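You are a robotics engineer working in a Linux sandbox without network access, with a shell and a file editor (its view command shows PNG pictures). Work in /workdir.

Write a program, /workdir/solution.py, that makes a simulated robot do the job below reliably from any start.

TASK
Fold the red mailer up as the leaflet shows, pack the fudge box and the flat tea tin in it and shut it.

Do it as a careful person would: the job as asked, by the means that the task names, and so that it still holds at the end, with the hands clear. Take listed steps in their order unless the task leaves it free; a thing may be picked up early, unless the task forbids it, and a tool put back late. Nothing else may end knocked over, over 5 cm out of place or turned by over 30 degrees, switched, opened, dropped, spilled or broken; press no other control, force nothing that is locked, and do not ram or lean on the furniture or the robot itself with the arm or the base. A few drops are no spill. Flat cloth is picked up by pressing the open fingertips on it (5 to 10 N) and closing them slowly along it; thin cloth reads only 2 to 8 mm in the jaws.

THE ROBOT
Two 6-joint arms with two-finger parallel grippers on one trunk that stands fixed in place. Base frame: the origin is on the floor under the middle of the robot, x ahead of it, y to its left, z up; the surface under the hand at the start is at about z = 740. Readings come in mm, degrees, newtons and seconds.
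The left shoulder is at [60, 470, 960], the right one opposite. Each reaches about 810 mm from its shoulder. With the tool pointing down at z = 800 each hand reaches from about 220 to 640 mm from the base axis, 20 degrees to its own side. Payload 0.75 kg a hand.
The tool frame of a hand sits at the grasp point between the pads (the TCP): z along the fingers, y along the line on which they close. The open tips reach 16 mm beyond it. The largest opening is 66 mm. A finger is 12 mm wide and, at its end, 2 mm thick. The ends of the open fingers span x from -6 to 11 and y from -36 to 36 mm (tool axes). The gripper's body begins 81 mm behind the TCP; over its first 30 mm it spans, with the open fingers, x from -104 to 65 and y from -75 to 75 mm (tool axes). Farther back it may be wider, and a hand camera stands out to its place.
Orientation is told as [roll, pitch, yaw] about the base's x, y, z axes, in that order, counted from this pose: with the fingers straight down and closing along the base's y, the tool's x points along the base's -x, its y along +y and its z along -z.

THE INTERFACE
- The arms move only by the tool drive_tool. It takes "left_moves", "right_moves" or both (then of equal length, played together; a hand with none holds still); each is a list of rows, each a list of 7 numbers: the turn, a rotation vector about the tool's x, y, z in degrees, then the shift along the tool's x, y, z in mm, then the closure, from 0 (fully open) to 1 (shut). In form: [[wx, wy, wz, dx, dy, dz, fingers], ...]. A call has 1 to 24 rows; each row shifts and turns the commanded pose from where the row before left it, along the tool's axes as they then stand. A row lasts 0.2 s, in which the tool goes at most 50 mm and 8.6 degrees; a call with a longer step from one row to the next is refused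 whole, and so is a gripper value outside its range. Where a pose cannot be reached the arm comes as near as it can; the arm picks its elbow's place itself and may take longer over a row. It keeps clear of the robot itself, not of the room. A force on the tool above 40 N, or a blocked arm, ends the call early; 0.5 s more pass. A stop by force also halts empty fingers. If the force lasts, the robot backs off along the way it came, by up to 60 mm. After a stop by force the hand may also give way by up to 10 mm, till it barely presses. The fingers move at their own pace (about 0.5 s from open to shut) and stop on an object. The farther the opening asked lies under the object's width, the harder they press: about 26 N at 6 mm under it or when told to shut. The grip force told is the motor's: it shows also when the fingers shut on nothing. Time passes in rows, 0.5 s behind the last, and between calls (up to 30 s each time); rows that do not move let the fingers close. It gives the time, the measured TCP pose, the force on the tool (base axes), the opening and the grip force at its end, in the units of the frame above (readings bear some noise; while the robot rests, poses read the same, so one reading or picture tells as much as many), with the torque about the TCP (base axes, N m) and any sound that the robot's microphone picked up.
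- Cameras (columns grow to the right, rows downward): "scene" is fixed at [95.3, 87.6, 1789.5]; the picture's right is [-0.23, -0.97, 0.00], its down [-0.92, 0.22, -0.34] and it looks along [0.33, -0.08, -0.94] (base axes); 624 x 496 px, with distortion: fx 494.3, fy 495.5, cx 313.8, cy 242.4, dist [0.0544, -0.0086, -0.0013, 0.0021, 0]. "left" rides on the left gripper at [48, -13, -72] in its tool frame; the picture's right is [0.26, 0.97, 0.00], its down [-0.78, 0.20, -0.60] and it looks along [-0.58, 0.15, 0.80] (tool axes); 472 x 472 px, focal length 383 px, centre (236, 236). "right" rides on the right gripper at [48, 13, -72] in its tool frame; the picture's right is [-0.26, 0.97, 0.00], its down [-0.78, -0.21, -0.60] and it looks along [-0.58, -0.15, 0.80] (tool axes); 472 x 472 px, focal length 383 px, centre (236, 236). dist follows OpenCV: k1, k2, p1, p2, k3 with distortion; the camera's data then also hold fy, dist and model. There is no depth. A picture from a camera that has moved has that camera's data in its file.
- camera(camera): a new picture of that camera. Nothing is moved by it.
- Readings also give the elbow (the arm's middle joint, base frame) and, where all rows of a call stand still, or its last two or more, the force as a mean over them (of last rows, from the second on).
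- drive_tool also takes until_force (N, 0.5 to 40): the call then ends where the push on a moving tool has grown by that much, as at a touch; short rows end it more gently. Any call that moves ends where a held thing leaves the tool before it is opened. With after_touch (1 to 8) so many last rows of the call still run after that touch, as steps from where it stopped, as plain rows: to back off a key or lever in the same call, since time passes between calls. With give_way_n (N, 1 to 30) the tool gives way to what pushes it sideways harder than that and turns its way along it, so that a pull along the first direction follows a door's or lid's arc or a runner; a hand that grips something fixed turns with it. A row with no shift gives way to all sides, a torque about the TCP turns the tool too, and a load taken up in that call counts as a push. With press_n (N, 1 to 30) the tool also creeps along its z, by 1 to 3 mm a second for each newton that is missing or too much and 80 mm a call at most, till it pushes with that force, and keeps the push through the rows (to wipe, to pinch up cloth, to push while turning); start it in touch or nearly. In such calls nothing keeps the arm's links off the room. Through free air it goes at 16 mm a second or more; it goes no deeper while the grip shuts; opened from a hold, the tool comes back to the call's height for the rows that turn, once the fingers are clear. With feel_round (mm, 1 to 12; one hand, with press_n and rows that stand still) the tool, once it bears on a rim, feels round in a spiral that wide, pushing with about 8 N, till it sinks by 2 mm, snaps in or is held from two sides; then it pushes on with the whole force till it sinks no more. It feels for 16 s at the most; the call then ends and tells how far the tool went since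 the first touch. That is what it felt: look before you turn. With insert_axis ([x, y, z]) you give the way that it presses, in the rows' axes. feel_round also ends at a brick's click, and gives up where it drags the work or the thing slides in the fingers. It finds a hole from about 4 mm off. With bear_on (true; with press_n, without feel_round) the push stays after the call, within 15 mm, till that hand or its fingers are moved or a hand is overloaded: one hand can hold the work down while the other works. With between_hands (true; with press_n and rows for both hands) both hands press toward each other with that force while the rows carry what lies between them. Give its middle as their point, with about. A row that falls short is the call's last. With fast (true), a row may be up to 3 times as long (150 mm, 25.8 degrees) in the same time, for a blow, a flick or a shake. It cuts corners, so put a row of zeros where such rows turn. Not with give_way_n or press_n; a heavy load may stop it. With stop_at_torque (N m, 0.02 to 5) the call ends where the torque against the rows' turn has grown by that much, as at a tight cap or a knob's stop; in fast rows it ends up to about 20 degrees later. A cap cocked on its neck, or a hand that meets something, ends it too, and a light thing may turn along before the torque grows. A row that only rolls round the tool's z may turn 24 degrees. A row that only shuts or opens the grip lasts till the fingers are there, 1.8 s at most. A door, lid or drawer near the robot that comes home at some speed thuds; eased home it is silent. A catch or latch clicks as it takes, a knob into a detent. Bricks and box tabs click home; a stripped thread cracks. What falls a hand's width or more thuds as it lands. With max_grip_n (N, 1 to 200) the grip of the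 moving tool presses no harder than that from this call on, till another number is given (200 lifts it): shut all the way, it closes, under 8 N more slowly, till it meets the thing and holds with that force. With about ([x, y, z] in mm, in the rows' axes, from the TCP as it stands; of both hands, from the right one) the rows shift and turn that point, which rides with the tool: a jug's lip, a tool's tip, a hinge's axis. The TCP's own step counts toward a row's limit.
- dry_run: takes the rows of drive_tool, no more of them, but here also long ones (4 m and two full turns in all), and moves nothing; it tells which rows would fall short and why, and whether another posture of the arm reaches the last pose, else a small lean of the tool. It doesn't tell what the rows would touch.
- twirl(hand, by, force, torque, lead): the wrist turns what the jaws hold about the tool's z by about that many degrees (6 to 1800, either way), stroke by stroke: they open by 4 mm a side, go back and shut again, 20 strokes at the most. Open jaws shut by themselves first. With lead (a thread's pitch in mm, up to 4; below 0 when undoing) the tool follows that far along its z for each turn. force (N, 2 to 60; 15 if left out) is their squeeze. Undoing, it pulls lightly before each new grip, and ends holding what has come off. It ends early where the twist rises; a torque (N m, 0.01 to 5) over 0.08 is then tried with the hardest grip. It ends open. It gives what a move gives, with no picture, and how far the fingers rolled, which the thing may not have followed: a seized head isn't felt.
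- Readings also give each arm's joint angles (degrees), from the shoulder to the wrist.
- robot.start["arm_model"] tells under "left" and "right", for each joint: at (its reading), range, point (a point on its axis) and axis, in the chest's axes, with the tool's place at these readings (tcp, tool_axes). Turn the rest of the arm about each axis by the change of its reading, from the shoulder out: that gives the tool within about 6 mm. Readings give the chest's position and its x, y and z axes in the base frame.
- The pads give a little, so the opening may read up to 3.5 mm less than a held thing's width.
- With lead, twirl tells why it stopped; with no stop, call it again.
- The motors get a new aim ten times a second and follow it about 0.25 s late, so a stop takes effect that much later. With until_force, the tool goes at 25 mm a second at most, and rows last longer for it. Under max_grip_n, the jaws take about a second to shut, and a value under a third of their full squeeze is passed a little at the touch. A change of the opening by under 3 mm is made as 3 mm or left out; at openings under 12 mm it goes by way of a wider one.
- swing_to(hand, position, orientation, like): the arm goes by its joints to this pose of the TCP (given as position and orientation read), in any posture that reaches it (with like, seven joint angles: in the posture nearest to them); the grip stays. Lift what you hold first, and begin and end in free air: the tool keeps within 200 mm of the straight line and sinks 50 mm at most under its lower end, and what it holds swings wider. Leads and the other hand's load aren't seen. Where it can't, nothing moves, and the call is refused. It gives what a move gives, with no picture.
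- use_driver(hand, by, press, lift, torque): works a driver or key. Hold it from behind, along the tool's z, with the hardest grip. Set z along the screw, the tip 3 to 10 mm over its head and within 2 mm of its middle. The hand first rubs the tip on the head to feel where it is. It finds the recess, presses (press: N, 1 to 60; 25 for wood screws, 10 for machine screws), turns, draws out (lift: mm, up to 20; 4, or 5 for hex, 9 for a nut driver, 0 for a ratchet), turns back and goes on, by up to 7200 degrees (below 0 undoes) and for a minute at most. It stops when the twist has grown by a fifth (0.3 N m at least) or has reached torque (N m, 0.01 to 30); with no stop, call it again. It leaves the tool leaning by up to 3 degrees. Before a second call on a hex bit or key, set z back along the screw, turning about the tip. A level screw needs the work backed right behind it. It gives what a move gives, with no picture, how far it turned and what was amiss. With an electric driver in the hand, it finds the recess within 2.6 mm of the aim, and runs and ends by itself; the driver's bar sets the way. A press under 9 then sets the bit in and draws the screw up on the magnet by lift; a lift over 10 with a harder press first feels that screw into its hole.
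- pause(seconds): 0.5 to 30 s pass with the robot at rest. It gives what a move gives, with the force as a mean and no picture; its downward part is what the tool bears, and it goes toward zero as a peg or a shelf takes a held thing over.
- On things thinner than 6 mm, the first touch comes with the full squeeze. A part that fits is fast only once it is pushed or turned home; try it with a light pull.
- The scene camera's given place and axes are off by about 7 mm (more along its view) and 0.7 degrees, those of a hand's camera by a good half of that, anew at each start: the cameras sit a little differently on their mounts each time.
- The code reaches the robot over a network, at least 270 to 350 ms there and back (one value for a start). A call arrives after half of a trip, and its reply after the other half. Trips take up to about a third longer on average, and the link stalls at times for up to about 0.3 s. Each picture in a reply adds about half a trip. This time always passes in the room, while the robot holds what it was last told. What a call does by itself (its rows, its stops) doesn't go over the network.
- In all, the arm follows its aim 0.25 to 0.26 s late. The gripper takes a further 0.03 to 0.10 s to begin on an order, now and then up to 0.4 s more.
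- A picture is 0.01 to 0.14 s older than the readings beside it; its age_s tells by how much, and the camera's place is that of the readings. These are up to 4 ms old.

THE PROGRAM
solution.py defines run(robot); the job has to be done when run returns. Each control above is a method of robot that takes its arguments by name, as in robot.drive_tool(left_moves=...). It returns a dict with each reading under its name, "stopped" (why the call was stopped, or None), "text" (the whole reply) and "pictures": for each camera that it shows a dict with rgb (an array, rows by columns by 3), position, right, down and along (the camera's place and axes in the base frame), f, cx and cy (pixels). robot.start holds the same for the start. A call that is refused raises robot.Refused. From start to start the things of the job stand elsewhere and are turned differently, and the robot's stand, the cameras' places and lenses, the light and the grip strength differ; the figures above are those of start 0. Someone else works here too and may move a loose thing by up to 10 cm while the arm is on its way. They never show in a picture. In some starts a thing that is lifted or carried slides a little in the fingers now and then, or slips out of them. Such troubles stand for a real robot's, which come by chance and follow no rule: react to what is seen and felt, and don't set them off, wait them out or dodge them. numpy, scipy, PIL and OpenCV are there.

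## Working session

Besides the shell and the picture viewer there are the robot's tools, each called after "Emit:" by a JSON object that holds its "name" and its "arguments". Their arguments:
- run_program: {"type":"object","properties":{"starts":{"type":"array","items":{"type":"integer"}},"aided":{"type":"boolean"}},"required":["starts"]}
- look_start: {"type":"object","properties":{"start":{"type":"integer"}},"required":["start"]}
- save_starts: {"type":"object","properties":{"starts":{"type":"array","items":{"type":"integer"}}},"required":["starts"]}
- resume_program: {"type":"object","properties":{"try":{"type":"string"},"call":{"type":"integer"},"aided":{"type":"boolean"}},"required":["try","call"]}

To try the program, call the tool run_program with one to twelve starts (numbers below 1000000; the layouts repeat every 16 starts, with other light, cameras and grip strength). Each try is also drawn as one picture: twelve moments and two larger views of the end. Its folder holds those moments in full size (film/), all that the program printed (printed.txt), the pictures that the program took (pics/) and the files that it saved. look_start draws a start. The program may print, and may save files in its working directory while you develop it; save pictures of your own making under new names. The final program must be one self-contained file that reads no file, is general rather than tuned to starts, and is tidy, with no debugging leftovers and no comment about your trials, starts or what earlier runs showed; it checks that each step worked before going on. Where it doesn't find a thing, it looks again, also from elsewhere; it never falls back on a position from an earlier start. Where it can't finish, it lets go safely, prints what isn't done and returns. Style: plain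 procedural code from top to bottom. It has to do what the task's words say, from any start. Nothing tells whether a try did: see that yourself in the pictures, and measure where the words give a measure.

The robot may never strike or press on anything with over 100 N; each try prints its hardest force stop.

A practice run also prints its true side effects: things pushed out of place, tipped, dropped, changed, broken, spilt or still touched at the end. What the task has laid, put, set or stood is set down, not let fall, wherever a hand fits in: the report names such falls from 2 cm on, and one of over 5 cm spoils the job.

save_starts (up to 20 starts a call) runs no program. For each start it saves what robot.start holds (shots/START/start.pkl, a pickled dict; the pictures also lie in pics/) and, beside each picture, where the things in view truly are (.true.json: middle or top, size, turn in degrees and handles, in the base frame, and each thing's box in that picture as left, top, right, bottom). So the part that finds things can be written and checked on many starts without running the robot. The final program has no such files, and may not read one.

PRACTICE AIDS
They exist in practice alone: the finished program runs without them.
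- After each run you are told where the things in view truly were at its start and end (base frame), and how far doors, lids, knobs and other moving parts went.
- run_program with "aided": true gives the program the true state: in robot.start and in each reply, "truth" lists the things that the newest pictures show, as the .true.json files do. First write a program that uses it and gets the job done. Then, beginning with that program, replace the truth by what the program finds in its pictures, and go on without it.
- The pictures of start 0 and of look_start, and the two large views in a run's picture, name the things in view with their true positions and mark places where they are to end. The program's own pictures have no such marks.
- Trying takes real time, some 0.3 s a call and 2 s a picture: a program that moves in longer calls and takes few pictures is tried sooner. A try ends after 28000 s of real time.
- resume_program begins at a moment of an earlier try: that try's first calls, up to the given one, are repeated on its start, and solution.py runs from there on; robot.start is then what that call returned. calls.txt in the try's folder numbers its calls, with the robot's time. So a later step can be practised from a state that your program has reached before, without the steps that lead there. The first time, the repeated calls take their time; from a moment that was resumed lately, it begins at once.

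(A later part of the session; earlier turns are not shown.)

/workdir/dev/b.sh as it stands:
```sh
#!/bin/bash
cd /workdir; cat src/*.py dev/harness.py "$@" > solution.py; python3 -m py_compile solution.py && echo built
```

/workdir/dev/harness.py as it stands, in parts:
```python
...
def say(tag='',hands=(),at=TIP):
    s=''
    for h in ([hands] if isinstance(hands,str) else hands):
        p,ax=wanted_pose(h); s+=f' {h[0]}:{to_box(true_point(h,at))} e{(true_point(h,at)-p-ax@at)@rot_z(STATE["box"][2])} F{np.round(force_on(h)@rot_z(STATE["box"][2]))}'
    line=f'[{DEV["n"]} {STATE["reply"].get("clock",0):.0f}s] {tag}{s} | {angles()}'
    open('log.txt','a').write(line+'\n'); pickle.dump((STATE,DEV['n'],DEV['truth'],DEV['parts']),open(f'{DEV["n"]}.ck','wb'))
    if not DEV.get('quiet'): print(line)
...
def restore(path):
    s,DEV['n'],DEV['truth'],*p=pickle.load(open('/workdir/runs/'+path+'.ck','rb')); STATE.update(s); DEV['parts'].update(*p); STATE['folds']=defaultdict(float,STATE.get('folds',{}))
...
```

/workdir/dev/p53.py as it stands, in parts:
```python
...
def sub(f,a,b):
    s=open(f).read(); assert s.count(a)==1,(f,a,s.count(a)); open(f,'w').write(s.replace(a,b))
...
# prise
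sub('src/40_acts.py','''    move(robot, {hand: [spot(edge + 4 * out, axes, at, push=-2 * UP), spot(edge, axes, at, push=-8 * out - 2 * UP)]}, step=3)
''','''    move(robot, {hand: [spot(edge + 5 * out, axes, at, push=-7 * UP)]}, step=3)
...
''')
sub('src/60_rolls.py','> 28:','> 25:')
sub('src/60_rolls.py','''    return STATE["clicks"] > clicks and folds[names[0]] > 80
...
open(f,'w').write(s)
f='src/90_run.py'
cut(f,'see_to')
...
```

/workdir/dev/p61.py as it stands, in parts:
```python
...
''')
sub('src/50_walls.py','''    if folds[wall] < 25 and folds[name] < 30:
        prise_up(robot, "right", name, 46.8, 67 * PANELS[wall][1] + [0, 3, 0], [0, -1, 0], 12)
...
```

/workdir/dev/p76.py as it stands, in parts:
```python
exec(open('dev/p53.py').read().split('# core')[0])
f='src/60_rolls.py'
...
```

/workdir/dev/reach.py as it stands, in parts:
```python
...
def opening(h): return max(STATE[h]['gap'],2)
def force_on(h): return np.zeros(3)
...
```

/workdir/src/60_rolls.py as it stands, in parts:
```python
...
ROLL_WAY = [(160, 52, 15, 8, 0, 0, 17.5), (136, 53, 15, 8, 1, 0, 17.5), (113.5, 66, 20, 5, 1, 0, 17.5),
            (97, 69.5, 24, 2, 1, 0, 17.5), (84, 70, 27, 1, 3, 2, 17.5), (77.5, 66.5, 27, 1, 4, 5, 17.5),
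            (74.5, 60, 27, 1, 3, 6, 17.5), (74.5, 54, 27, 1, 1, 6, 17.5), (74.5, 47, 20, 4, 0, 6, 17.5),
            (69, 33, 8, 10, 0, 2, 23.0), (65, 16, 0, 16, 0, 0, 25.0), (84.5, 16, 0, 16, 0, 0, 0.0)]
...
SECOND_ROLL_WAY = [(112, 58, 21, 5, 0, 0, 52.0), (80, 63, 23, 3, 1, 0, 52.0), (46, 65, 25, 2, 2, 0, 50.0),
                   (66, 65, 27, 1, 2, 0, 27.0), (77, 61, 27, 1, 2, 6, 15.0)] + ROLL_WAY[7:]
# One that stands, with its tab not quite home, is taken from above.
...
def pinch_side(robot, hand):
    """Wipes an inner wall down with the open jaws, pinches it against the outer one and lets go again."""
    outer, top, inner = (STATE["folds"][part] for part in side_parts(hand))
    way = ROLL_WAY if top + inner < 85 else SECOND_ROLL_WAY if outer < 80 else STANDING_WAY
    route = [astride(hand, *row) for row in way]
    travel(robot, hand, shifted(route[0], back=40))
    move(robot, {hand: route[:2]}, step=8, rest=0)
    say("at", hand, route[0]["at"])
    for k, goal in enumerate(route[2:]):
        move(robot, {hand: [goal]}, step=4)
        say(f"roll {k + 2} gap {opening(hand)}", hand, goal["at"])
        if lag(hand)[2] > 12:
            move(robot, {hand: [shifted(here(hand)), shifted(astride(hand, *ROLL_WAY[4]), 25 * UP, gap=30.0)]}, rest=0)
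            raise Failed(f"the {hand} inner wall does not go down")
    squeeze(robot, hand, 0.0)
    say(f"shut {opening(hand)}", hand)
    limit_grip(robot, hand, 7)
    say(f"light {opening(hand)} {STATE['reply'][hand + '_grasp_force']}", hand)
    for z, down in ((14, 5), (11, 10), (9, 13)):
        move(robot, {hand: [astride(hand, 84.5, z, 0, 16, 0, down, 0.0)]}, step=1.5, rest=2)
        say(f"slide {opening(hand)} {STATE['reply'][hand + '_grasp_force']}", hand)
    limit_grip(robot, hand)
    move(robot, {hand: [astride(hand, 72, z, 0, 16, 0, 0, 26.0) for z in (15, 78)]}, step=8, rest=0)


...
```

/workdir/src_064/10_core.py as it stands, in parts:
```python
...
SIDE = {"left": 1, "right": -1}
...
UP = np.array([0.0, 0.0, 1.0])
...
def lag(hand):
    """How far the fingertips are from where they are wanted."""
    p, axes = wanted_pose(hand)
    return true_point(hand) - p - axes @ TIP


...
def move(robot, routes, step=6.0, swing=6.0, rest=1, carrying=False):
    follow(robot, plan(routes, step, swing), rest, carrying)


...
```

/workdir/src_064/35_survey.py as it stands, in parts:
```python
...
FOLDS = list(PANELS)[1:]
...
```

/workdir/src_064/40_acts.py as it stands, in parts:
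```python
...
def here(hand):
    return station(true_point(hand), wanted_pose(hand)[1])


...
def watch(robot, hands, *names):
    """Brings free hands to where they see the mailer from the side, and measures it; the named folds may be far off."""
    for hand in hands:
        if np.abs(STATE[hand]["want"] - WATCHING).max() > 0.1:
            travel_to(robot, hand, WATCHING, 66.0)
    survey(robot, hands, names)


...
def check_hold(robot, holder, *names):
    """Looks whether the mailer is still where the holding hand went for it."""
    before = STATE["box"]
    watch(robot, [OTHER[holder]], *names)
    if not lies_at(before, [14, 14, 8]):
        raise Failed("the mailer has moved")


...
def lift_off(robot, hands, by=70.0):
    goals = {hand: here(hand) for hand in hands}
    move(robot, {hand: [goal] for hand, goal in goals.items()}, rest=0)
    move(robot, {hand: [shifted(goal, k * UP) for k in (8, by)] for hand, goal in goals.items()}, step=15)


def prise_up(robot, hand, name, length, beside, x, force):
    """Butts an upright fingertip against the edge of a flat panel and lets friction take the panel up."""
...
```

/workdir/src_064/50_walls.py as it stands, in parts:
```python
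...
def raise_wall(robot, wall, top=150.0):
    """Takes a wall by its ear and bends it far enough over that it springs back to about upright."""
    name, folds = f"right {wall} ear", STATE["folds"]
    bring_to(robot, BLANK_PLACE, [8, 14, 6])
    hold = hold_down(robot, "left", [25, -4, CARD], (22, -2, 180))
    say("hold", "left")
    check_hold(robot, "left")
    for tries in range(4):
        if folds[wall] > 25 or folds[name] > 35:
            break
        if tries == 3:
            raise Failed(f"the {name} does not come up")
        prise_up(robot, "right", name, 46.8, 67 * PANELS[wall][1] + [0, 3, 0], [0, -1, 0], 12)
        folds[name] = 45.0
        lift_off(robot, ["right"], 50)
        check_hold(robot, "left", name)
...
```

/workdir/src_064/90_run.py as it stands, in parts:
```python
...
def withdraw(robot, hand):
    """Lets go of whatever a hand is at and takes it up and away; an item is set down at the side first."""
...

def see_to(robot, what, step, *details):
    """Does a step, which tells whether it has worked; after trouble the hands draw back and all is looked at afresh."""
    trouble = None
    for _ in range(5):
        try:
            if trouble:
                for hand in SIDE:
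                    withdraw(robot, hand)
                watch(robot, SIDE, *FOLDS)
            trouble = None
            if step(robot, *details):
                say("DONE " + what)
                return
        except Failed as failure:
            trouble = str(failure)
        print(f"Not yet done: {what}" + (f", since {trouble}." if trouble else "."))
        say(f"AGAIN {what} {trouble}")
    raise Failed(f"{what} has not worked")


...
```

```bash
cd /workdir; cat src/35_survey.py | sed -n 120,184p
```

```text
    found = sharpen(picture["red"], lines[np.arange(len(best)), best + 4], normals)
    return chosen, normals, np.where(fall[np.arange(len(best)), best] > 0.06, (found * normals).sum(1), np.nan)


def fit_mailer(pictures, box, folds, rounds, leeway):
    """Brings the model's edges onto those in the pictures; a hand's camera may turn a little for it.

    Gives the pictures as turned, the mailer's place, its folds, and the share of the edges that agree."""
    start = np.r_[box, [folds.get(name, 0.0) for name in FOLDS], np.zeros(3 * len(pictures))]
    lying = {name for name, (axes, origin) in panel_poses(folds).items() if (PANELS[name][3] @ axes[2] + origin[2]).max() < 8}
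    spread = np.r_[10, 10, 5, [leeway / (8 if name in lying | STATE["locked"] else 1) for name in FOLDS],
                   np.repeat([0.01 if picture["name"] == "scene" else 0.3 for picture in pictures], 3)]

    def unpack(x):
        turns = x[3 + len(FOLDS):].reshape(-1, 3)
        return room_poses(x[:3], dict(zip(FOLDS, x[3:]))), [dict(p, axes=p["axes"] @ turn(v)) for p, v in zip(pictures, turns)]

    def misfit(x):
        poses, views = unpack(x)
        points = edge_points(poses)[:, 0]
        return np.concatenate([(project(view, points[chosen]) * normals).sum(1) - found
                               for view, (chosen, normals, found) in zip(views, matches)])

    x = start
    for reach in rounds:
        poses, views = unpack(x)
        matches = [match_edges(view, poses, max(2, reach / 2) if view["name"] == "scene" else reach) for view in views]
        x = fit(lambda x: np.nan_to_num(misfit(x)), start, spread, [reach / 5], 2, x)
    say_fit(views=unpack(x)[1], poses=unpack(x)[0], matches=matches, x=x)
    return unpack(x)[1], x[:3], dict(zip(FOLDS, x[3:])), np.mean(np.abs(misfit(x)) < 1.5)


def measure(pictures, box, folds, names):
    """The mailer's place and folds, and how well they agree with the pictures; it looks farther while they agree ill."""
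    for picture in pictures:
        weigh_colours(picture)
    best = box, folds, 0.0
    for moved, doubted in ((False, names), (True, names), (True, FOLDS), (True, FOLDS)):
        place, angles = best[:2] if doubted is FOLDS and best[2] > 0.45 else (box, folds)
        if moved:
            place = search_place(pictures[0], box, angles)
        views, place = fit_mailer(pictures, place, angles, [14, 9, 6], 0.1)[:2]
        views, place, angles, agreement = fit_mailer(views, place, angles, [9, 6, 4, 3], 4.0)
        for _ in range(2):
            before = angles
            for name in doubted:
                if name not in STATE["locked"] and not name.endswith(("top", "inner")):
                    angles = search_fold(views, place, angles, name)
            if angles == before:
                break
            views, place, angles, agreement = fit_mailer(views, place, angles, [9, 6, 4, 3], 4.0)
        best = max(best, (place, angles, agreement), key=lambda found: found[2])
        if best[2] > (0.62 if moved else 0.76):
            break
    return best


def survey(robot, hands, names=()):
    """Measures the mailer in new pictures; the named folds may be far from what is expected."""
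    pictures = [look(robot, name) for name in ("scene", *hands)]
    box, folds, agreement = measure(pictures, STATE["box"], STATE["folds"], names)
    if agreement < 0.6:
        raise Failed("the mailer does not look as it should")
    STATE["box"] = box
    STATE["folds"].update(folds)
```

```bash
cd /workdir; cat > dev/t3.py <<'EOF'
import glob,re,sys,numpy as np
for bs in (['060','063'],['076']):
  rows=[]
  for d in sorted(sum([glob.glob(f'runs/{p}_start*') for p in bs],[])):
    for l in open(d+'/log.txt'):
        m=re.match(r'\[\d+ \d+s\] (at|roll \d+) (?:gap \S+ )?([lr]):\[(.*?)\] e\[(.*?)\] F\[(.*?)\] \|(.*)',l)
        if not m: continue
        if m[1]=='at': cur={'s':m[2]}; rows.append(cur)
        cur[m[1]]=np.array(m[4].split(),float)
  for s in 'lr':
    A=np.array([[c[k][2] for k in ('at','roll 2','roll 3','roll 4','roll 5','roll 6','roll 7','roll 8','roll 10','roll 11')] for c in rows if 'roll 11' in c and c['s']==s])
    print(bs,s,len(A),'mean',A.mean(0).round(1),'sd',A.std(0).round(1)); B=A-A[:,1:2]; print('    minus row2',B.mean(0).round(1),B.std(0).round(1))
EOF
python3 dev/t3.py; cat src/65_items.py
```

```text
['060', '063'] l 18 mean [-0.8 -1.5 -1.3 -1.6 -1.2 -3.4 -4.4 -5.1  1.5  2.4] sd [0.6 0.6 0.6 0.6 0.7 1.4 1.  0.7 0.8 1. ]
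    minus row2 [ 0.8  0.   0.2 -0.1  0.4 -1.8 -2.9 -3.6  3.   3.9] [0.6 0.  0.5 0.6 0.8 1.2 0.9 0.9 0.9 1. ]
['060', '063'] r 19 mean [-0.6 -1.4 -0.9 -1.1 -1.3 -2.6 -2.6 -4.8  1.4  2.3] sd [0.6 0.6 0.7 0.9 1.  1.8 2.  1.2 1.1 1.2]
    minus row2 [ 0.9  0.   0.5  0.4  0.1 -1.1 -1.1 -3.3  2.8  3.7] [0.6 0.  0.5 0.7 1.  1.6 2.  1.4 0.9 1. ]
['076'] l 11 mean [-2.8 -3.8 -3.2 -4.2 -3.4 -5.2 -4.6 -6.1  1.7  2.7] sd [1.2 1.3 0.9 0.9 1.3 1.6 3.1 1.1 0.8 0.7]
    minus row2 [ 1.   0.   0.6 -0.4  0.4 -1.4 -0.8 -2.3  5.5  6.5] [0.7 0.  0.7 1.  1.  1.3 2.5 1.  1.4 1.2]
['076'] r 11 mean [-0.4 -1.2 -0.5 -1.4 -1.9 -2.4 -2.9 -3.9  2.2  3.3] sd [1.7 1.6 1.7 1.8 1.8 2.2 2.  1.5 1.2 1.4]
    minus row2 [ 0.7  0.   0.6 -0.2 -0.7 -1.2 -1.7 -2.7  3.3  4.5] [0.6 0.  0.5 0.7 0.6 0.8 0.8 0.5 0.6 0.8]


# ---------------------------------------------------------------- finding the items

SIZES = {"fudge box": (100, 52, 17), "flat tea tin": (90, 54, 17)}
BOTTOMS = {"fudge box": CARD, "flat tea tin": CARD + 17}  # how high each lies in the mailer
WOOD, RED = (175, 135, 85), (95, 28, 24)


def shades(rgb):
    """Colours in a form to which the light only adds."""
    red, green, blue = np.moveaxis(np.log(np.float32(rgb) + 15), -1, 0)
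    return np.stack([2 * (red - green), 3 * (blue - green), green], -1)


def item_look(name, u, v, ground):
    """The shades of an item's top, and of the ground around it, at places along and across it."""
    def within(length, width, middle=0):
        return (np.abs(u) < length / 2) & (np.abs(v - middle) < width / 2)

    rgb = np.full((*u.shape, 3), ground)
    if name == "fudge box":
        layers = [(within(100, 52), (210, 190, 155)), (within(93, 45), (125, 92, 62)), (within(89, 41), (210, 190, 155)),
                  (within(78, 7, 7) | within(44, 5, -11), (172, 146, 114))]
    else:
        layers = [(within(90, 54), (55, 120, 58)), (np.hypot(u / 36.5, v / 20) < 1, (205, 200, 178))]
    for area, colour in layers:
        rgb[area] = colour
    return shades(rgb)


def detail(image, weight, cell):
    """An image without the slow changes that light and shadow make."""
    def blur(a):
        return cv2.blur(np.float32(a), (int(30 / cell) | 1,) * 2, borderType=cv2.BORDER_CONSTANT)

    return np.float32((image - blur(image * weight[..., None]) / (blur(weight)[..., None] + 1e-6)) * weight[..., None])


def match_item(picture, name, middle, reach, top, ground=WOOD, margin=8):
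    """How like an item, with its top level at the height `top`, the best place within `reach` of `middle` is; and that place."""
    image, free = shades(picture["rgb"]), np.ones(picture["rgb"].shape[:2], np.float32)
    if picture["name"] in SIDE:
        free[STATE[picture["name"]]["fingers"]] = 0

    def seen(points):
        pixels = project(picture, np.insert(points, 2, top, axis=-1)).astype(np.float32)
        return [cv2.remap(each, pixels[..., 0], pixels[..., 1], cv2.INTER_LINEAR) for each in (image, free)]

    def grid(x, y, cell):
        return np.stack(np.meshgrid(np.arange(-x, x + 1, cell), np.arange(-y, y + 1, cell)), -1)

    def likeness(place):
        there, weight = seen(places @ rot_z(place[2])[:2, :2].T + place[:2])
        a, b = detail(there, weight, 1.0), detail(wanted, weight, 1.0)
        return (a * b).sum() / np.sqrt((a * a).sum() * (b * b).sum() + 1e-9) * min(1, 2 * weight.mean())

    points = grid(reach[0] + 58, reach[1] + 58, 2.0) + middle[:2]
    view, found = detail(*seen(points), 2.0), []
    for yaw in range(0, 360, 8):
        u, v = np.moveaxis(grid(58, 58, 1.0) @ rot_z(yaw)[:2, :2], -1, 0)
        template = gaussian_filter(item_look(name, u, v, ground), (1, 1, 0))[::2, ::2]
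        template = detail(template, np.ones(template.shape[:2]), 2.0)
        _, score, _, (column, row) = cv2.minMaxLoc(cv2.matchTemplate(view, template, cv2.TM_CCOEFF_NORMED))
        found.append((score, *points[row + 29, column + 29], yaw))
    places = grid(SIZES[name][0] // 2 + margin, SIZES[name][1] // 2 + margin, 1.0)
    wanted = gaussian_filter(item_look(name, places[..., 0], places[..., 1], ground), (1, 1, 0))
    starts = [np.add(place[1:], [0, 0, half]) for place in sorted(found)[-3:] for half in (0, 180)]
    best = min((minimize(lambda place: -likeness(place), start, method="Nelder-Mead",
                         options=dict(initial_simplex=start + 3 * np.eye(4, 3), xatol=0.2, fatol=1)) for start in starts),
               key=lambda result: result.fun)
    return -best.fun, best.x


def find_item(picture, name, middle=(400, 0), reach=(260, 620), least=0.56):
    """The place and turn of an item on the table, or None."""
    likeness, place = match_item(picture, name, middle, reach, TABLE + SIZES[name][2])
    return place if likeness > least else None


def is_packed(robot, name):
    """Whether an item is seen to lie uppermost in the mailer, between its walls."""
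    for camera in ("scene", *SIDE):
        picture = look(robot, camera)
        found = {each: match_item(picture, each, STATE["box"], (50, 50), TABLE + BOTTOMS[each] + SIZES[each][2], RED, 3)
                 for each in SIZES}
        likeness, place = found[name]
        if likeness > 0.64 and likeness == max(each[0] for each in found.values()):
            half = np.abs(rot_z(place[2] - STATE["box"][2])[:2, :2]) @ SIZES[name][:2] / 2
            return np.all(np.abs(to_box([*place[:2], TABLE])[:2]) + half < [83, 54])
    return False
```

```bash
cd /workdir; cp -r src src_076; cat > dev/p77.py <<'EOF'
exec(open('dev/p53.py').read().split('# core')[0])
f='src/60_rolls.py'
sub(f,'''            (97, 69.5, 24, 2, 1, 0, 17.5), (84, 70, 27, 1, 3, 2, 17.5), (77.5, 66.5, 27, 1, 4, 5, 17.5),
            (74.5, 60, 27, 1, 3, 6, 17.5), (74.5, 54, 27, 1, 1, 6, 17.5),''','''            (97, 69, 24, 2, 1, 0, 17.5), (84, 69.2, 27, 1, 3, 1.5, 17.5), (77.5, 65.2, 27, 1, 4, 5, 17.5),
            (74, 59, 27, 1, 3, 6, 17.5), (74.5, 54, 27, 1, 1, 6, 17.5),''')
sub(f,"(66, 65, 27, 1, 2, 0, 27.0), (77, 61, 27, 1, 2, 6, 15.0)]","(66, 64, 27, 1, 2, 0, 27.0), (77, 60, 27, 1, 2, 6, 15.0)]")
sub(f,'''    for k, goal in enumerate(route[2:]):
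        move(robot, {hand: [goal]}, step=4)
        say(f"roll {k + 2} gap {opening(hand)}", hand, goal["at"])
        if lag(hand)[2] > 12:
''','''    move(robot, {hand: [route[2]]}, step=4)
    say(f"roll 2 gap {opening(hand)}", hand, route[2]["at"])
    sunk = np.clip(lag(hand)[2], -6, 6)
    for row, goal in enumerate(route[3:]):
        move(robot, {hand: [dict(goal, point=goal["point"] - (row < 4) * sunk * UP)]}, step=4)
        say(f"roll {row + 3} gap {opening(hand)}", hand, goal["at"])
        if lag(hand)[2] > 12 or np.linalg.norm(force_on(hand)) > 27:
''')
f='src/40_acts.py'
sub(f,'''    goals = {hand: here(hand) for hand in hands}
    move(robot, {hand: [goal] for hand, goal in goals.items()}, rest=0)
    move(''','''    goals = {hand: here(hand) for hand in hands}
    try:
        move(robot, {hand: [goal] for hand, goal in goals.items()}, rest=0)
    except Failed:
        print("Easing off was stopped; lifting from there.")
    move(''')
f='src/50_walls.py'
sub(f,'''    say("hold", "left")
    check_hold(robot, "left")
''','''    say("hold", "left")
    check_hold(robot, "left", wall, name)
''')
f='src/90_run.py'
sub(f,'''def see_to(''','''def start_afresh(robot, step):
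    """Draws both hands back and measures every fold.

    With its back wall half up the mailer topples onto the lid; then it can only be measured once it is held flat again."""
    for hand in SIDE:
        withdraw(robot, hand)
    try:
        watch(robot, SIDE, *FOLDS)
    except Failed:
        if step is not raise_wall:
            raise


def see_to(''')
sub(f,'''                for hand in SIDE:
                    withdraw(robot, hand)
                watch(robot, SIDE, *FOLDS)
            trouble''','''                start_afresh(robot, step)
            trouble''')
EOF
head -12 dev/p53.py; python3 dev/p77.py; cat dev/full.py; cat dev/e.py | head -30
```

```text
import re
def sub(f,a,b):
    s=open(f).read(); assert s.count(a)==1,(f,a,s.count(a)); open(f,'w').write(s.replace(a,b))
def cut(f,name):
    s=open(f).read(); m=re.search(r'^def '+name+r'\(.*?(?=^def |^[A-Z_]+ = |^# |\Z)',s,re.S|re.M); open(f,'w').write(s[:m.start()]+s[m.end():])
# core
cut('src/10_core.py','settle')
sub('src/10_core.py','''    STATE[hand].update(want=q, way=np.zeros(6), trim=np.zeros(6), push=np.zeros(3))
    p, axes = aim_for(hand)
    angles = Rotation.from_matrix(axes @ TOOL_DOWN).as_euler("xyz", degrees=True)
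    STATE["reply"] = robot.swing_to(hand=hand, position=p.tolist(), orientation=angles.tolist(),
                                    like=np.insert(q, 2, 0).tolist())
def main(robot):
    DEV['quiet']=1
    _run(robot)
def main(robot):
    DEV['quiet']=1
    restore('073_start32/430'); h='left'; names=side_parts(h)
    move(robot,{h:[shifted(here(h),60*UP)]})
    check_hold(robot,OTHER[h],*names)
    pinch_side(robot,h); press_top(robot,h)
```

```bash
cd /workdir; cat > dev/e.py <<'EOF'
def main(robot):
    restore('076_start56/154')
    start_afresh(robot, raise_wall)
    see_to(robot,'back',raise_wall,'back')
EOF
dev/b.sh dev/e.py
```

```text
built
```

Emit:
{"name": "resume_program", "arguments": {"try": "076_start56", "call": 154, "aided": true}}

```text
start 56: the program ran to its end; ended at 568 s after 47 calls; force stops 1, the hardest at 40 N; side effects: none; picture: runs/077_start56/film.png
truly, at the start (base frame, mm): red mailer middle [331.0, 123.0, 741.0], turned -105.0 degrees; fudge box middle [254.0, 383.0, 748.0], turned 62.0 degrees; red mailer inside top [335.0, 122.0, 743.0], turned -105.0 degrees; flat tea tin middle [335.0, -294.0, 748.0], turned 162.0 degrees; red mailer left inner wall middle [377.0, 298.0, 741.0], turned to -0.0 degrees (shut 90.0, open 0.0); red mailer left wall top middle [369.0, 268.0, 741.0], turned to -0.0 degrees (shut 90.0, open 0.0); red mailer right wall top middle [293.0, -22.0, 741.0], turned to -0.0 degrees (shut 90.0, open 0.0); red mailer right outer wall middle [301.0, 9.0, 741.0], turned to -0.0 degrees (shut 90.0, open 0.0); red mailer right inner wall middle [285.0, -53.0, 741.0], turned to -0.0 degrees (shut 90.0, open 0.0); red mailer left outer wall middle [361.0, 236.0, 741.0], turned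 to -0.0 degrees (shut 90.0, open 0.0); red mailer right front ear middle [227.0, 39.0, 741.0], turned to -0.0 degrees (shut 90.0, open 0.0); red mailer right back ear middle [380.0, -1.0, 741.0], turned to 0.0 degrees (shut 90.0, open 0.0); red mailer left back ear middle [435.0, 206.0, 741.0], turned to 0.0 degrees (shut 90.0, open 0.0); red mailer left front ear middle [282.0, 247.0, 741.0], turned to -0.0 degrees (shut 90.0, open 0.0); red mailer front wall middle [253.0, 143.0, 741.0], turned to 0.0 degrees (shut 90.0, open 0.0); red mailer right lid wing middle [461.0, -13.0, 741.0], turned to 0.0 degrees (shut 90.0, open 0.0)
truly, at the end (base frame, mm): red mailer middle [331.0, 15.0, 741.0], turned -86.0 degrees; fudge box middle [254.0, 383.0, 748.0], turned 62.0 degrees; red mailer inside top [335.0, 15.0, 743.0], turned -86.0 degrees; flat tea tin middle [332.0, -382.0, 748.0], turned 147.0 degrees; red mailer left lid wing middle [384.0, 117.0, 849.0], turned to 0.0 degrees (shut 90.0, open 0.0); red mailer right lid wing middle [398.0, -79.0, 849.0], turned to 0.1 degrees (shut 90.0, open 0.0); red mailer tuck flap middle [397.0, 20.0, 924.0], turned to -0.0 degrees (shut 90.0, open 0.0); red mailer left inner wall middle [317.0, 195.0, 741.0], turned to 0.4 degrees (shut 90.0, open 0.0); red mailer left back ear middle [381.0, 126.0, 769.0], turned to -10.5 degrees (shut 90.0, open 0.0); red mailer right inner wall middle [345.0, -166.0, 743.0], turned to -0.0 degrees (shut 90.0, open 0.0); red mailer left wall top middle [320.0, 164.0, 742.0], turned to -0.5 degrees (shut 90.0, open 0.0); red mailer right wall top middle [343.0, -135.0, 742.0], turned to 0.5 degrees (shut 90.0, open 0.0); red mailer right back ear middle [395.0, -88.0, 769.0], turned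 to -4.3 degrees (shut 90.0, open 0.0); red mailer left outer wall middle [322.0, 132.0, 742.0], turned to 0.0 degrees (shut 90.0, open 0.0); red mailer left front ear middle [265.0, 117.0, 769.0], turned to -12.0 degrees (shut 90.0, open 0.0); red mailer lid middle [391.0, 19.0, 849.0], turned to -0.0 degrees (shut 90.0, open 0.0)
truly, parts that move: red mailer left inner wall turns from 90 (shut) to 0 (open) degrees: -0 at the start, -0 to 1.9 on the way, 0.4 at the end; red mailer left wall top turns from 90 (shut) to 0 (open) degrees: -0 at the start, -0.5 to 1.1 on the way, -0.5 at the end; red mailer right wall top turns from 90 (shut) to 0 (open) degrees: -0 at the start, -0 to 0.7 on the way, 0.5 at the end; red mailer right outer wall turns from 90 (shut) to 0 (open) degrees: -0 at the start, -0.1 to 1.4 on the way, 0.8 at the end; red mailer right inner wall turns from 90 (shut) to 0 (open) degrees: -0 at the start, -0 to -0 on the way, -0 at the end; red mailer left outer wall turns from 90 (shut) to 0 (open) degrees: -0 at the start, -4 to 0.7 on the way, 0 at the end; red mailer right front ear turns from 90 (shut) to 0 (open) degrees: -0 at the start, -26.2 to 93.4 on the way, -1.7 at the end; red mailer right back ear turns from 90 (shut) to 0 (open) degrees: 0 at the start, -32 to 90.5 on the way, -4.3 at the end
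   ~~ 168 agree 0.59 box [328.3  17.7 -85.5] err [-7.5 -0.1 -0.2] F=101(87) B=4 Lfe=-3(-12) Lout=9(1) Rout=9(-0)
[172 476s] hold l:[-20.8  -3.4   6.3] e[-0.4  0.5  1.4] F[-5. -2. 30.] | B=25 F=86 Lfe=-12 Rbe=43 box 332 19 741 yaw -85 tilt 0
   ~~ 174 agree 0.82 box [330.   15.9 -85.5] err [-0.7 -0.7 -0.1] B=25(25) Rbe=44(43)
[179 497s] around r:[93.9 85.8 25.1] e[ 1.  -0.6 -1. ] F[ 2. -3.  1.] | B=25 F=86 Lfe=-12 Rbe=43 box 332 18 741 yaw -85 tilt 0
[180 499s] grip 2.0 r:[91.8 86.2 25.2] e[-1.1 -0.2 -0.9] F[ 2. -3.  2.] | B=24 F=86 Lfe=-12 Rbe=44 box 332 18 741 yaw -85 tilt 0
[181 502s] 60 r:[95.  67.9 38.1] e[ 0.1 -0.6 -2.1] F[-6.  6. -1.] | B=57 F=86 Lfe=-12 Rbe=25 box 332 18 741 yaw -85 tilt 0
[185 510s] outside l:[-181.8    5.2    5.6] e[-0.9 -0.3  0.7] F[-7. -6. 25.] | B=57 Lfe=-12 Rbe=25 box 331 16 742 yaw -85 tilt 0
[188 532s] over l:[-181.2    5.6    5.6] e[-0.3  0.2  0.8] F[-7. -6. 29.] r:[98.  18.  29.3] e[ 3.7 -0.1  1.7] F[-4.  4.  5.] | B=145 Lbe=-24 Lfe=-12 Lout=-4 Rbe=-32 box 330 15 743 yaw -86 tilt 1
[189 536s] back r:[99.4 45.6 41. ] e[ 3.4 -1.1 -2.3] F[ 8. -7. 10.] | B=96 Lbe=-10 Lfe=-12 Rbe=-6 box 331 15 742 yaw -86 tilt 0
   ~~ 201 agree 0.81 box [328.6  12.1 -86.3] err [-1.3 -0.8  0.1] B=85 Lbe=-3(-10) Rbe=-1(-4)
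[201 566s] DONE back | Lbe=-10 Lfe=-12 Rbe=-4 box 331 15 741 yaw -86 tilt 0
```

```bash
cd /workdir; dev/b.sh dev/full.py
```

```text
built
```

Emit:
{"name": "run_program", "arguments": {"starts": [65,66,67,68,69,70,71,72,73,74,75,77], "aided": true}}

```text
start 65: the program ran to its end; ended at 1630 s after 577 calls; force stops 0; side effects: none; picture: runs/078_start65/film.png
truly, at the start (base frame, mm): red mailer middle [337.0, 51.0, 741.0], turned -102.0 degrees; fudge box middle [276.0, 298.0, 748.0], turned -10.0 degrees; red mailer inside top [341.0, 50.0, 743.0], turned -102.0 degrees; flat tea tin middle [333.0, -232.0, 748.0], turned 34.0 degrees; red mailer right outer wall middle [312.0, -64.0, 741.0], turned to -0.0 degrees (shut 90.0, open 0.0); red mailer right back ear middle [391.0, -70.0, 741.0], turned to 0.0 degrees (shut 90.0, open 0.0); red mailer right wall top middle [305.0, -95.0, 741.0], turned to -0.0 degrees (shut 90.0, open 0.0); red mailer right inner wall middle [299.0, -126.0, 741.0], turned to -0.0 degrees (shut 90.0, open 0.0); red mailer left outer wall middle [361.0, 166.0, 741.0], turned to -0.0 degrees (shut 90.0, open 0.0); red mailer left wall top middle [368.0, 198.0, 741.0], turned to -0.0 degrees (shut 90.0, open 0.0); red mailer right front ear middle [237.0, -37.0, 741.0], turned to -0.0 degrees (shut 90.0, open 0.0); red mailer left inner wall middle [375.0, 229.0, 741.0], turned to -0.0 degrees (shut 90.0, open 0.0); red mailer back wall middle [416.0, 34.0, 741.0], turned to -0.0 degrees (shut 90.0, open 0.0); red mailer left back ear middle [437.0, 140.0, 741.0], turned to 0.0 degrees (shut 90.0, open 0.0); red mailer right lid wing middle [472.0, -78.0, 741.0], turned to 0.0 degrees (shut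 90.0, open 0.0); red mailer left front ear middle [282.0, 173.0, 741.0], turned to -0.0 degrees (shut 90.0, open 0.0)
truly, at the end (base frame, mm): red mailer right wall top middle [384.0, -87.0, 799.0], turned to 93.4 degrees (shut 90.0, open 0.0); red mailer left wall top middle [379.0, 83.0, 799.0], turned to 92.6 degrees (shut 90.0, open 0.0); red mailer right outer wall middle [384.0, -90.0, 771.0], turned to 89.5 degrees (shut 90.0, open 0.0); red mailer left outer wall middle [379.0, 87.0, 771.0], turned to 89.5 degrees (shut 90.0, open 0.0); red mailer right lid wing middle [385.0, -79.0, 776.0], turned to 88.9 degrees (shut 90.0, open 0.0); red mailer left lid wing middle [380.0, 75.0, 776.0], turned to 88.9 degrees (shut 90.0, open 0.0); red mailer right inner wall middle [384.0, -83.0, 771.0], turned to 85.9 degrees (shut 90.0, open 0.0); red mailer left inner wall middle [379.0, 79.0, 771.0], turned to 86.7 degrees (shut 90.0, open 0.0); red mailer lid middle [382.0, -2.0, 797.0], turned to 91.3 degrees (shut 90.0, open 0.0); red mailer front wall middle [330.0, -3.0, 770.0], turned to 89.2 degrees (shut 90.0, open 0.0); red mailer tuck flap middle [333.0, -3.0, 770.0], turned to 88.2 degrees (shut 90.0, open 0.0); red mailer back wall middle [432.0, -1.0, 771.0], turned to 91.2 degrees (shut 90.0, open 0.0)
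truly, parts that move: red mailer right outer wall turns from 90 (shut) to 0 (open) degrees: -0 at the start, -0.1 to 90.9 on the way, 89.5 at the end; red mailer right back ear turns from 90 (shut) to 0 (open) degrees: 0 at the start, -31.3 to 165 on the way, 89.4 at the end; red mailer right wall top turns from 90 (shut) to 0 (open) degrees: -0 at the start, -1.3 to 95.3 on the way, 93.4 at the end; red mailer right inner wall turns from 90 (shut) to 0 (open) degrees: -0 at the start, -0.1 to 109.4 on the way, 85.9 at the end; red mailer left outer wall turns from 90 (shut) to 0 (open) degrees: -0 at the start, -2.8 to 90.6 on the way, 89.5 at the end; red mailer left wall top turns from 90 (shut) to 0 (open) degrees: -0 at the start, -4 to 98.4 on the way, 92.6 at the end; red mailer right front ear turns from 90 (shut) to 0 (open) degrees: -0 at the start, -26 to 165.7 on the way, 89.4 at the end; red mailer left inner wall turns from 90 (shut) to 0 (open) degrees: -0 at the start, -0 to 110 on the way, 86.7 at the end
The mailer is folded, packed and shut.

start 66: the program ran to its end; ended at 1911 s after 670 calls; force stops 1, the hardest at 40 N; side effects: none; picture: runs/078_start66/film.png
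truly, at the start (base frame, mm): red mailer middle [398.0, -40.0, 741.0], turned -17.0 degrees; fudge box middle [325.0, 394.0, 748.0], turned 12.0 degrees; red mailer inside top [399.0, -36.0, 743.0], turned -17.0 degrees; flat tea tin middle [418.0, -250.0, 748.0], turned 36.0 degrees; red mailer left lid wing middle [350.0, 141.0, 741.0], turned to 0.0 degrees (shut 90.0, open 0.0); red mailer left back ear middle [318.0, 66.0, 741.0], turned to 0.0 degrees (shut 90.0, open 0.0); red mailer lid middle [444.0, 112.0, 741.0], turned to -0.0 degrees (shut 90.0, open 0.0); red mailer back wall middle [421.0, 37.0, 741.0], turned to -0.0 degrees (shut 90.0, open 0.0); red mailer left outer wall middle [285.0, -6.0, 741.0], turned to -0.0 degrees (shut 90.0, open 0.0); red mailer left wall top middle [254.0, 3.0, 741.0], turned to -0.0 degrees (shut 90.0, open 0.0); red mailer tuck flap middle [466.0, 184.0, 741.0], turned to -0.0 degrees (shut 90.0, open 0.0); red mailer left inner wall middle [224.0, 12.0, 741.0], turned to -0.0 degrees (shut 90.0, open 0.0); red mailer left front ear middle [272.0, -85.0, 741.0], turned to -0.0 degrees (shut 90.0, open 0.0); red mailer front wall middle [375.0, -117.0, 741.0], turned to 0.0 degrees (shut 90.0, open 0.0); red mailer right lid wing middle [538.0, 84.0, 741.0], turned to 0.0 degrees (shut 90.0, open 0.0); red mailer right back ear middle [524.0, 4.0, 741.0], turned to 0.0 degrees (shut 90.0, open 0.0)
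truly, at the end (base frame, mm): red mailer left wall top middle [385.0, 83.0, 799.0], turned to 92.8 degrees (shut 90.0, open 0.0); red mailer right wall top middle [384.0, -88.0, 799.0], turned to 93.1 degrees (shut 90.0, open 0.0); red mailer left outer wall middle [385.0, 86.0, 771.0], turned to 89.5 degrees (shut 90.0, open 0.0); red mailer right outer wall middle [384.0, -91.0, 771.0], turned to 89.5 degrees (shut 90.0, open 0.0); red mailer left lid wing middle [386.0, 75.0, 776.0], turned to 88.9 degrees (shut 90.0, open 0.0); red mailer left inner wall middle [385.0, 79.0, 771.0], turned to 86.5 degrees (shut 90.0, open 0.0); red mailer right lid wing middle [385.0, -80.0, 776.0], turned to 88.9 degrees (shut 90.0, open 0.0); red mailer right inner wall middle [384.0, -84.0, 771.0], turned to 86.2 degrees (shut 90.0, open 0.0); red mailer lid middle [385.0, -3.0, 797.0], turned to 91.4 degrees (shut 90.0, open 0.0); red mailer front wall middle [333.0, -2.0, 770.0], turned to 89.2 degrees (shut 90.0, open 0.0); red mailer back wall middle [435.0, -3.0, 771.0], turned to 91.2 degrees (shut 90.0, open 0.0)
truly, parts that move: red mailer left lid wing turns from 90 (shut) to 0 (open) degrees: 0 at the start, -0.9 to 162.5 on the way, 88.9 at the end; red mailer left back ear turns from 90 (shut) to 0 (open) degrees: 0 at the start, -24.1 to 160.1 on the way, 89.4 at the end; red mailer lid turns from 90 (shut) to 0 (open) degrees: -0 at the start, -30.6 to 91.4 on the way, 91.4 at the end; red mailer back wall turns from 90 (shut) to 0 (open) degrees: -0 at the start, -0 to 145.2 on the way, 91.2 at the end; red mailer left outer wall turns from 90 (shut) to 0 (open) degrees: -0 at the start, -3.8 to 90.5 on the way, 89.5 at the end; red mailer left wall top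 turns from 90 (shut) to 0 (open) degrees: -0 at the start, -0.3 to 98.6 on the way, 92.8 at the end; red mailer tuck flap turns from 90 (shut) to 0 (open) degrees: -0 at the start, -0 to 126.1 on the way, 88.2 at the end; red mailer left inner wall turns from 90 (shut) to 0 (open) degrees: -0 at the start, -0.8 to 109.8 on the way, 86.5 at the end
The flat mailer has stuck on its way.
Not yet done: rolling the right side wall in, since the right inner wall does not go down.
The mailer is folded, packed and shut.

start 67: the program ran to its end; ended at 1734 s after 614 calls; force stops 0; side effects: none; picture: runs/078_start67/film.png
truly, at the start (base frame, mm): red mailer middle [381.0, 89.0, 741.0], turned -154.0 degrees; fudge box middle [421.0, 300.0, 748.0], turned -4.0 degrees; red mailer inside top [383.0, 85.0, 743.0], turned -154.0 degrees; flat tea tin middle [393.0, -224.0, 748.0], turned 11.0 degrees; red mailer left front ear middle [442.0, 207.0, 741.0], turned to -0.0 degrees (shut 90.0, open 0.0); red mailer front wall middle [346.0, 161.0, 741.0], turned to 0.0 degrees (shut 90.0, open 0.0); red mailer right lid wing middle [364.0, -98.0, 741.0], turned to 0.0 degrees (shut 90.0, open 0.0); red mailer right back ear middle [320.0, -30.0, 741.0], turned to 0.0 degrees (shut 90.0, open 0.0); red mailer left outer wall middle [486.0, 141.0, 741.0], turned to -0.0 degrees (shut 90.0, open 0.0); red mailer left wall top middle [515.0, 155.0, 741.0], turned to -0.0 degrees (shut 90.0, open 0.0); red mailer left inner wall middle [544.0, 169.0, 741.0], turned to -0.0 degrees (shut 90.0, open 0.0); red mailer lid middle [452.0, -54.0, 741.0], turned to -0.0 degrees (shut 90.0, open 0.0); red mailer back wall middle [417.0, 16.0, 741.0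], turned to -0.0 degrees (shut 90.0, open 0.0); red mailer tuck flap middle [485.0, -122.0, 741.0], turned to -0.0 degrees (shut 90.0, open 0.0); red mailer right outer wall middle [276.0, 37.0, 741.0], turned to -0.0 degrees (shut 90.0, open 0.0); red mailer right wall top middle [247.0, 22.0, 741.0], turned to -0.0 degrees (shut 90.0, open 0.0)
truly, at the end (base frame, mm): red mailer right wall top middle [378.0, -88.0, 799.0], turned to 92.8 degrees (shut 90.0, open 0.0); red mailer left wall top middle [377.0, 82.0, 799.0], turned to 93.3 degrees (shut 90.0, open 0.0); red mailer right outer wall middle [378.0, -91.0, 771.0], turned to 89.5 degrees (shut 90.0, open 0.0); red mailer left outer wall middle [377.0, 86.0, 771.0], turned to 89.5 degrees (shut 90.0, open 0.0); red mailer right lid wing middle [379.0, -80.0, 776.0], turned to 88.9 degrees (shut 90.0, open 0.0); red mailer right inner wall middle [378.0, -84.0, 771.0], turned to 86.5 degrees (shut 90.0, open 0.0); red mailer left lid wing middle [378.0, 75.0, 776.0], turned to 88.9 degrees (shut 90.0, open 0.0); red mailer left inner wall middle [377.0, 79.0, 771.0], turned to 86.0 degrees (shut 90.0, open 0.0); red mailer lid middle [378.0, -3.0, 797.0], turned to 91.3 degrees (shut 90.0, open 0.0); red mailer front wall middle [326.0, -3.0, 770.0], turned to 89.2 degrees (shut 90.0, open 0.0); red mailer tuck flap middle [329.0, -3.0, 770.0], turned to 88.2 degrees (shut 90.0, open 0.0); red mailer back wall middle [428.0, -3.0, 771.0], turned to 91.2 degrees (shut 90.0, open 0.0)
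truly, parts that move: red mailer left front ear turns from 90 (shut) to 0 (open) degrees: -0 at the start, -26 to 166.3 on the way, 89.4 at the end; red mailer front wall turns from 90 (shut) to 0 (open) degrees: 0 at the start, 0 to 145.9 on the way, 89.2 at the end; red mailer right lid wing turns from 90 (shut) to 0 (open) degrees: 0 at the start, -0.9 to 165.8 on the way, 88.9 at the end; red mailer right back ear turns from 90 (shut) to 0 (open) degrees: 0 at the start, -31.1 to 161.9 on the way, 89.4 at the end; red mailer left outer wall turns from 90 (shut) to 0 (open) degrees: -0 at the start, -3.2 to 90.5 on the way, 89.5 at the end; red mailer left wall top turns from 90 (shut) to 0 (open) degrees: -0 at the start, -0.5 to 99.3 on the way, 93.3 at the end; red mailer left inner wall turns from 90 (shut) to 0 (open) degrees: -0 at the start, -0 to 110.1 on the way, 86 at the end; red mailer lid turns from 90 (shut) to 0 (open) degrees: -0 at the start, -22.7 to 91.4 on the way, 91.3 at the end
The mailer is folded, packed and shut.

start 68: the program ran to its end; ended at 1402 s after 489 calls; force stops 2, the hardest at 44 N; side effects: none; picture: runs/078_start68/film.png
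truly, at the start (base frame, mm): red mailer middle [342.0, 28.0, 741.0], turned -88.0 degrees; fudge box middle [316.0, 317.0, 748.0], turned 43.0 degrees; red mailer inside top [346.0, 28.0, 743.0], turned -88.0 degrees; flat tea tin middle [387.0, -285.0, 748.0], turned -154.0 degrees; red mailer left outer wall middle [338.0, 145.0, 741.0], turned to -0.0 degrees (shut 90.0, open 0.0); red mailer left wall top middle [337.0, 177.0, 741.0], turned to -0.0 degrees (shut 90.0, open 0.0); red mailer left front ear middle [259.0, 132.0, 741.0], turned to -0.0 degrees (shut 90.0, open 0.0); red mailer left inner wall middle [336.0, 209.0, 741.0], turned to -0.0 degrees (shut 90.0, open 0.0); red mailer left back ear middle [417.0, 138.0, 741.0], turned to 0.0 degrees (shut 90.0, open 0.0); red mailer front wall middle [262.0, 25.0, 741.0], turned to 0.0 degrees (shut 90.0, open 0.0); red mailer back wall middle [423.0, 30.0, 741.0], turned to -0.0 degrees (shut 90.0, open 0.0); red mailer left lid wing middle [498.0, 131.0, 741.0], turned to 0.0 degrees (shut 90.0, open 0.0); red mailer lid middle [502.0, 33.0, 741.0], turned to -0.0 degrees (shut 90.0, open 0.0); red mailer right front ear middle [267.0, -83.0, 741.0], turned to -0.0 degrees (shut 90.0, open 0.0); red mailer right outer wall middle [346.0, -90.0, 741.0], turned to -0.0 degrees (shut 90.0, open 0.0); red mailer right wall top middle [347.0, -122.0, 741.0], turned to -0.0 degrees (shut 90.0, open 0.0)
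truly, at the end (base frame, mm): red mailer middle [373.0, -13.0, 741.0], turned -89.0 degrees; fudge box middle [325.0, 385.0, 748.0], turned 56.0 degrees; red mailer inside top [377.0, -13.0, 743.0], turned -89.0 degrees; flat tea tin middle [383.0, -387.0, 748.0], turned -169.0 degrees; red mailer right lid wing middle [426.0, -110.0, 850.0], turned to 0.1 degrees (shut 90.0, open 0.0); red mailer left lid wing middle [424.0, 86.0, 850.0], turned to 0.0 degrees (shut 90.0, open 0.0); red mailer tuck flap middle [426.0, -12.0, 925.0], turned to -0.0 degrees (shut 90.0, open 0.0); red mailer left inner wall middle [372.0, 89.0, 813.0], turned to 26.5 degrees (shut 90.0, open 0.0); red mailer right wall top middle [373.0, -98.0, 799.0], turned to 94.3 degrees (shut 90.0, open 0.0); red mailer lid middle [425.0, -12.0, 849.0], turned to -0.0 degrees (shut 90.0, open 0.0); red mailer left wall top middle [371.0, 110.0, 791.0], turned to 57.8 degrees (shut 90.0, open 0.0); red mailer right back ear middle [403.0, -98.0, 769.0], turned to 89.4 degrees (shut 90.0, open 0.0); red mailer right outer wall middle [373.0, -101.0, 771.0], turned to 89.5 degrees (shut 90.0, open 0.0); red mailer right inner wall middle [373.0, -94.0, 771.0], turned to 85.0 degrees (shut 90.0, open 0.0); red mailer left back ear middle [401.0, 74.0, 769.0], turned to 86.0 degrees (shut 90.0, open 0.0); red mailer left outer wall middle [372.0, 93.0, 764.0], turned to 51.9 degrees (shut 90.0, open 0.0)
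truly, parts that move: red mailer left outer wall turns from 90 (shut) to 0 (open) degrees: -0 at the start, -4 to 90.9 on the way, 51.9 at the end; red mailer left wall top turns from 90 (shut) to 0 (open) degrees: -0 at the start, -4 to 99 on the way, 57.8 at the end; red mailer left front ear turns from 90 (shut) to 0 (open) degrees: -0 at the start, -27 to 166.1 on the way, 88.3 at the end; red mailer left inner wall turns from 90 (shut) to 0 (open) degrees: -0 at the start, -0 to 73.3 on the way, 26.5 at the end; red mailer left back ear turns from 90 (shut) to 0 (open) degrees: 0 at the start, -23.9 to 162.6 on the way, 86 at the end; red mailer front wall turns from 90 (shut) to 0 (open) degrees: 0 at the start, 0 to 146.2 on the way, 89.8 at the end; red mailer back wall turns from 90 (shut) to 0 (open) degrees: -0 at the start, -0 to 145.2 on the way, 89.3 at the end; red mailer left lid wing turns from 90 (shut) to 0 (open) degrees: 0 at the start, 0 to 0.1 on the way, 0 at the end
Not yet done: rolling the left side wall in, since the left inner wall does not go down.
Not yet done: rolling the left side wall in, since a move was stopped (stopped in row 3 (left hand): the force on the tool passed its limit at 44 N (the readings are from after the stop); the commanded pose is now the measured one).
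Not yet done: rolling the left side wall in, since the left inner wall does not go down.
Not yet done: rolling the left side wall in, since the left inner wall does not go down.
Not yet done: rolling the left side wall in, since a move was stopped (stopped in row 4 (left hand): the force on the tool passed its limit at 43 N (the readings are from after the stop); the commanded pose is now the measured one).
Giving up: rolling the left side wall in has not worked. Not done: rolling the left side wall in; packing the fudge box; packing the flat tea tin; folding the lid's right flaps; folding the lid's left flaps; shutting the lid.

start 69: the program ran to its end; ended at 1728 s after 610 calls; force stops 0; side effects: none; picture: runs/078_start69/film.png
truly, at the start (base frame, mm): red mailer middle [357.0, 88.0, 741.0], turned -74.0 degrees; fudge box middle [500.0, 327.0, 748.0], turned 103.0 degrees; red mailer inside top [361.0, 89.0, 743.0], turned -74.0 degrees; flat tea tin middle [343.0, -228.0, 748.0], turned -18.0 degrees; red mailer right front ear middle [310.0, -37.0, 741.0], turned to -0.0 degrees (shut 90.0, open 0.0); red mailer right wall top middle [397.0, -57.0, 741.0], turned to -0.0 degrees (shut 90.0, open 0.0); red mailer right outer wall middle [389.0, -26.0, 741.0], turned to -0.0 degrees (shut 90.0, open 0.0); red mailer right inner wall middle [406.0, -87.0, 741.0], turned to -0.0 degrees (shut 90.0, open 0.0); red mailer right back ear middle [462.0, 6.0, 741.0], turned to 0.0 degrees (shut 90.0, open 0.0); red mailer front wall middle [280.0, 66.0, 741.0], turned to 0.0 degrees (shut 90.0, open 0.0); red mailer back wall middle [435.0, 109.0, 741.0], turned to -0.0 degrees (shut 90.0, open 0.0); red mailer right lid wing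 middle [537.0, 36.0, 741.0], turned to 0.0 degrees (shut 90.0, open 0.0); red mailer left wall top middle [317.0, 232.0, 741.0], turned to -0.0 degrees (shut 90.0, open 0.0); red mailer left inner wall middle [308.0, 262.0, 741.0], turned to -0.0 degrees (shut 90.0, open 0.0); red mailer left outer wall middle [325.0, 201.0, 741.0], turned to -0.0 degrees (shut 90.0, open 0.0); red mailer left back ear middle [404.0, 212.0, 741.0], turned to 0.0 degrees (shut 90.0, open 0.0)
truly, at the end (base frame, mm): red mailer right wall top middle [388.0, -91.0, 799.0], turned to 93.2 degrees (shut 90.0, open 0.0); red mailer left wall top middle [389.0, 79.0, 799.0], turned to 94.0 degrees (shut 90.0, open 0.0); red mailer right outer wall middle [388.0, -95.0, 771.0], turned to 89.5 degrees (shut 90.0, open 0.0); red mailer right lid wing middle [389.0, -84.0, 776.0], turned to 88.9 degrees (shut 90.0, open 0.0); red mailer left outer wall middle [389.0, 82.0, 771.0], turned to 89.5 degrees (shut 90.0, open 0.0); red mailer right inner wall middle [388.0, -88.0, 771.0], turned to 86.1 degrees (shut 90.0, open 0.0); red mailer left lid wing middle [390.0, 71.0, 776.0], turned to 88.9 degrees (shut 90.0, open 0.0); red mailer left inner wall middle [388.0, 75.0, 771.0], turned to 85.3 degrees (shut 90.0, open 0.0); red mailer lid middle [389.0, -6.0, 797.0], turned to 91.4 degrees (shut 90.0, open 0.0); red mailer front wall middle [336.0, -6.0, 770.0], turned to 89.2 degrees (shut 90.0, open 0.0); red mailer tuck flap middle [339.0, -6.0, 769.0], turned to 88.2 degrees (shut 90.0, open 0.0); red mailer back wall middle [439.0, -6.0, 771.0], turned to 91.2 degrees (shut 90.0, open 0.0)
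truly, parts that move: red mailer right front ear turns from 90 (shut) to 0 (open) degrees: -0 at the start, -25 to 166.6 on the way, 89.4 at the end; red mailer right wall top turns from 90 (shut) to 0 (open) degrees: -0 at the start, -0.9 to 94.9 on the way, 93.2 at the end; red mailer right outer wall turns from 90 (shut) to 0 (open) degrees: -0 at the start, -0 to 90.8 on the way, 89.5 at the end; red mailer right inner wall turns from 90 (shut) to 0 (open) degrees: -0 at the start, -0 to 110.2 on the way, 86.1 at the end; red mailer right back ear turns from 90 (shut) to 0 (open) degrees: 0 at the start, -31.2 to 162.1 on the way, 89.4 at the end; red mailer front wall turns from 90 (shut) to 0 (open) degrees: 0 at the start, 0 to 145.9 on the way, 89.2 at the end; red mailer back wall turns from 90 (shut) to 0 (open) degrees: -0 at the start, -0.1 to 145 on the way, 91.2 at the end; red mailer right lid wing turns from 90 (shut) to 0 (open) degrees: 0 at the start, 0 to 162.3 on the way, 88.9 at the end
Not yet done: clearing room round the mailer, since the flat tea tin is no longer where it was.
The mailer is folded, packed and shut.

start 70: the program ran to its end; ended at 1557 s after 553 calls; force stops 0; side effects: none; picture: runs/078_start70/film.png
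truly, at the start (base frame, mm): red mailer middle [243.0, 26.0, 741.0], turned -56.0 degrees; fudge box middle [299.0, 352.0, 748.0], turned -93.0 degrees; red mailer inside top [247.0, 28.0, 743.0], turned -56.0 degrees; flat tea tin middle [224.0, -394.0, 748.0], turned 105.0 degrees; red mailer lid middle [376.0, 114.0, 741.0], turned to -0.0 degrees (shut 90.0, open 0.0); red mailer left lid wing middle [322.0, 196.0, 741.0], turned to 0.0 degrees (shut 90.0, open 0.0); red mailer back wall middle [310.0, 70.0, 741.0], turned to -0.0 degrees (shut 90.0, open 0.0); red mailer right inner wall middle [343.0, -125.0, 741.0], turned to -0.0 degrees (shut 90.0, open 0.0); red mailer right wall top middle [326.0, -99.0, 741.0], turned to -0.0 degrees (shut 90.0, open 0.0); red mailer left back ear middle [250.0, 159.0, 741.0], turned to 0.0 degrees (shut 90.0, open 0.0); red mailer right outer wall middle [308.0, -72.0, 741.0], turned to -0.0 degrees (shut 90.0, open 0.0); red mailer tuck flap middle [439.0, 156.0, 741.0], turned to -0.0 degrees (shut 90.0, open 0.0); red mailer right front ear middle [237.0, -107.0, 741.0], turned to -0.0 degrees (shut 90.0, open 0.0); red mailer right back ear middle [368.0, -20.0, 741.0], turned to 0.0 degrees (shut 90.0, open 0.0); red mailer right lid wing middle [431.0, 32.0, 741.0], turned to 0.0 degrees (shut 90.0, open 0.0); red mailer left outer wall middle [178.0, 124.0, 741.0], turned to -0.0 degrees (shut 90.0, open 0.0)
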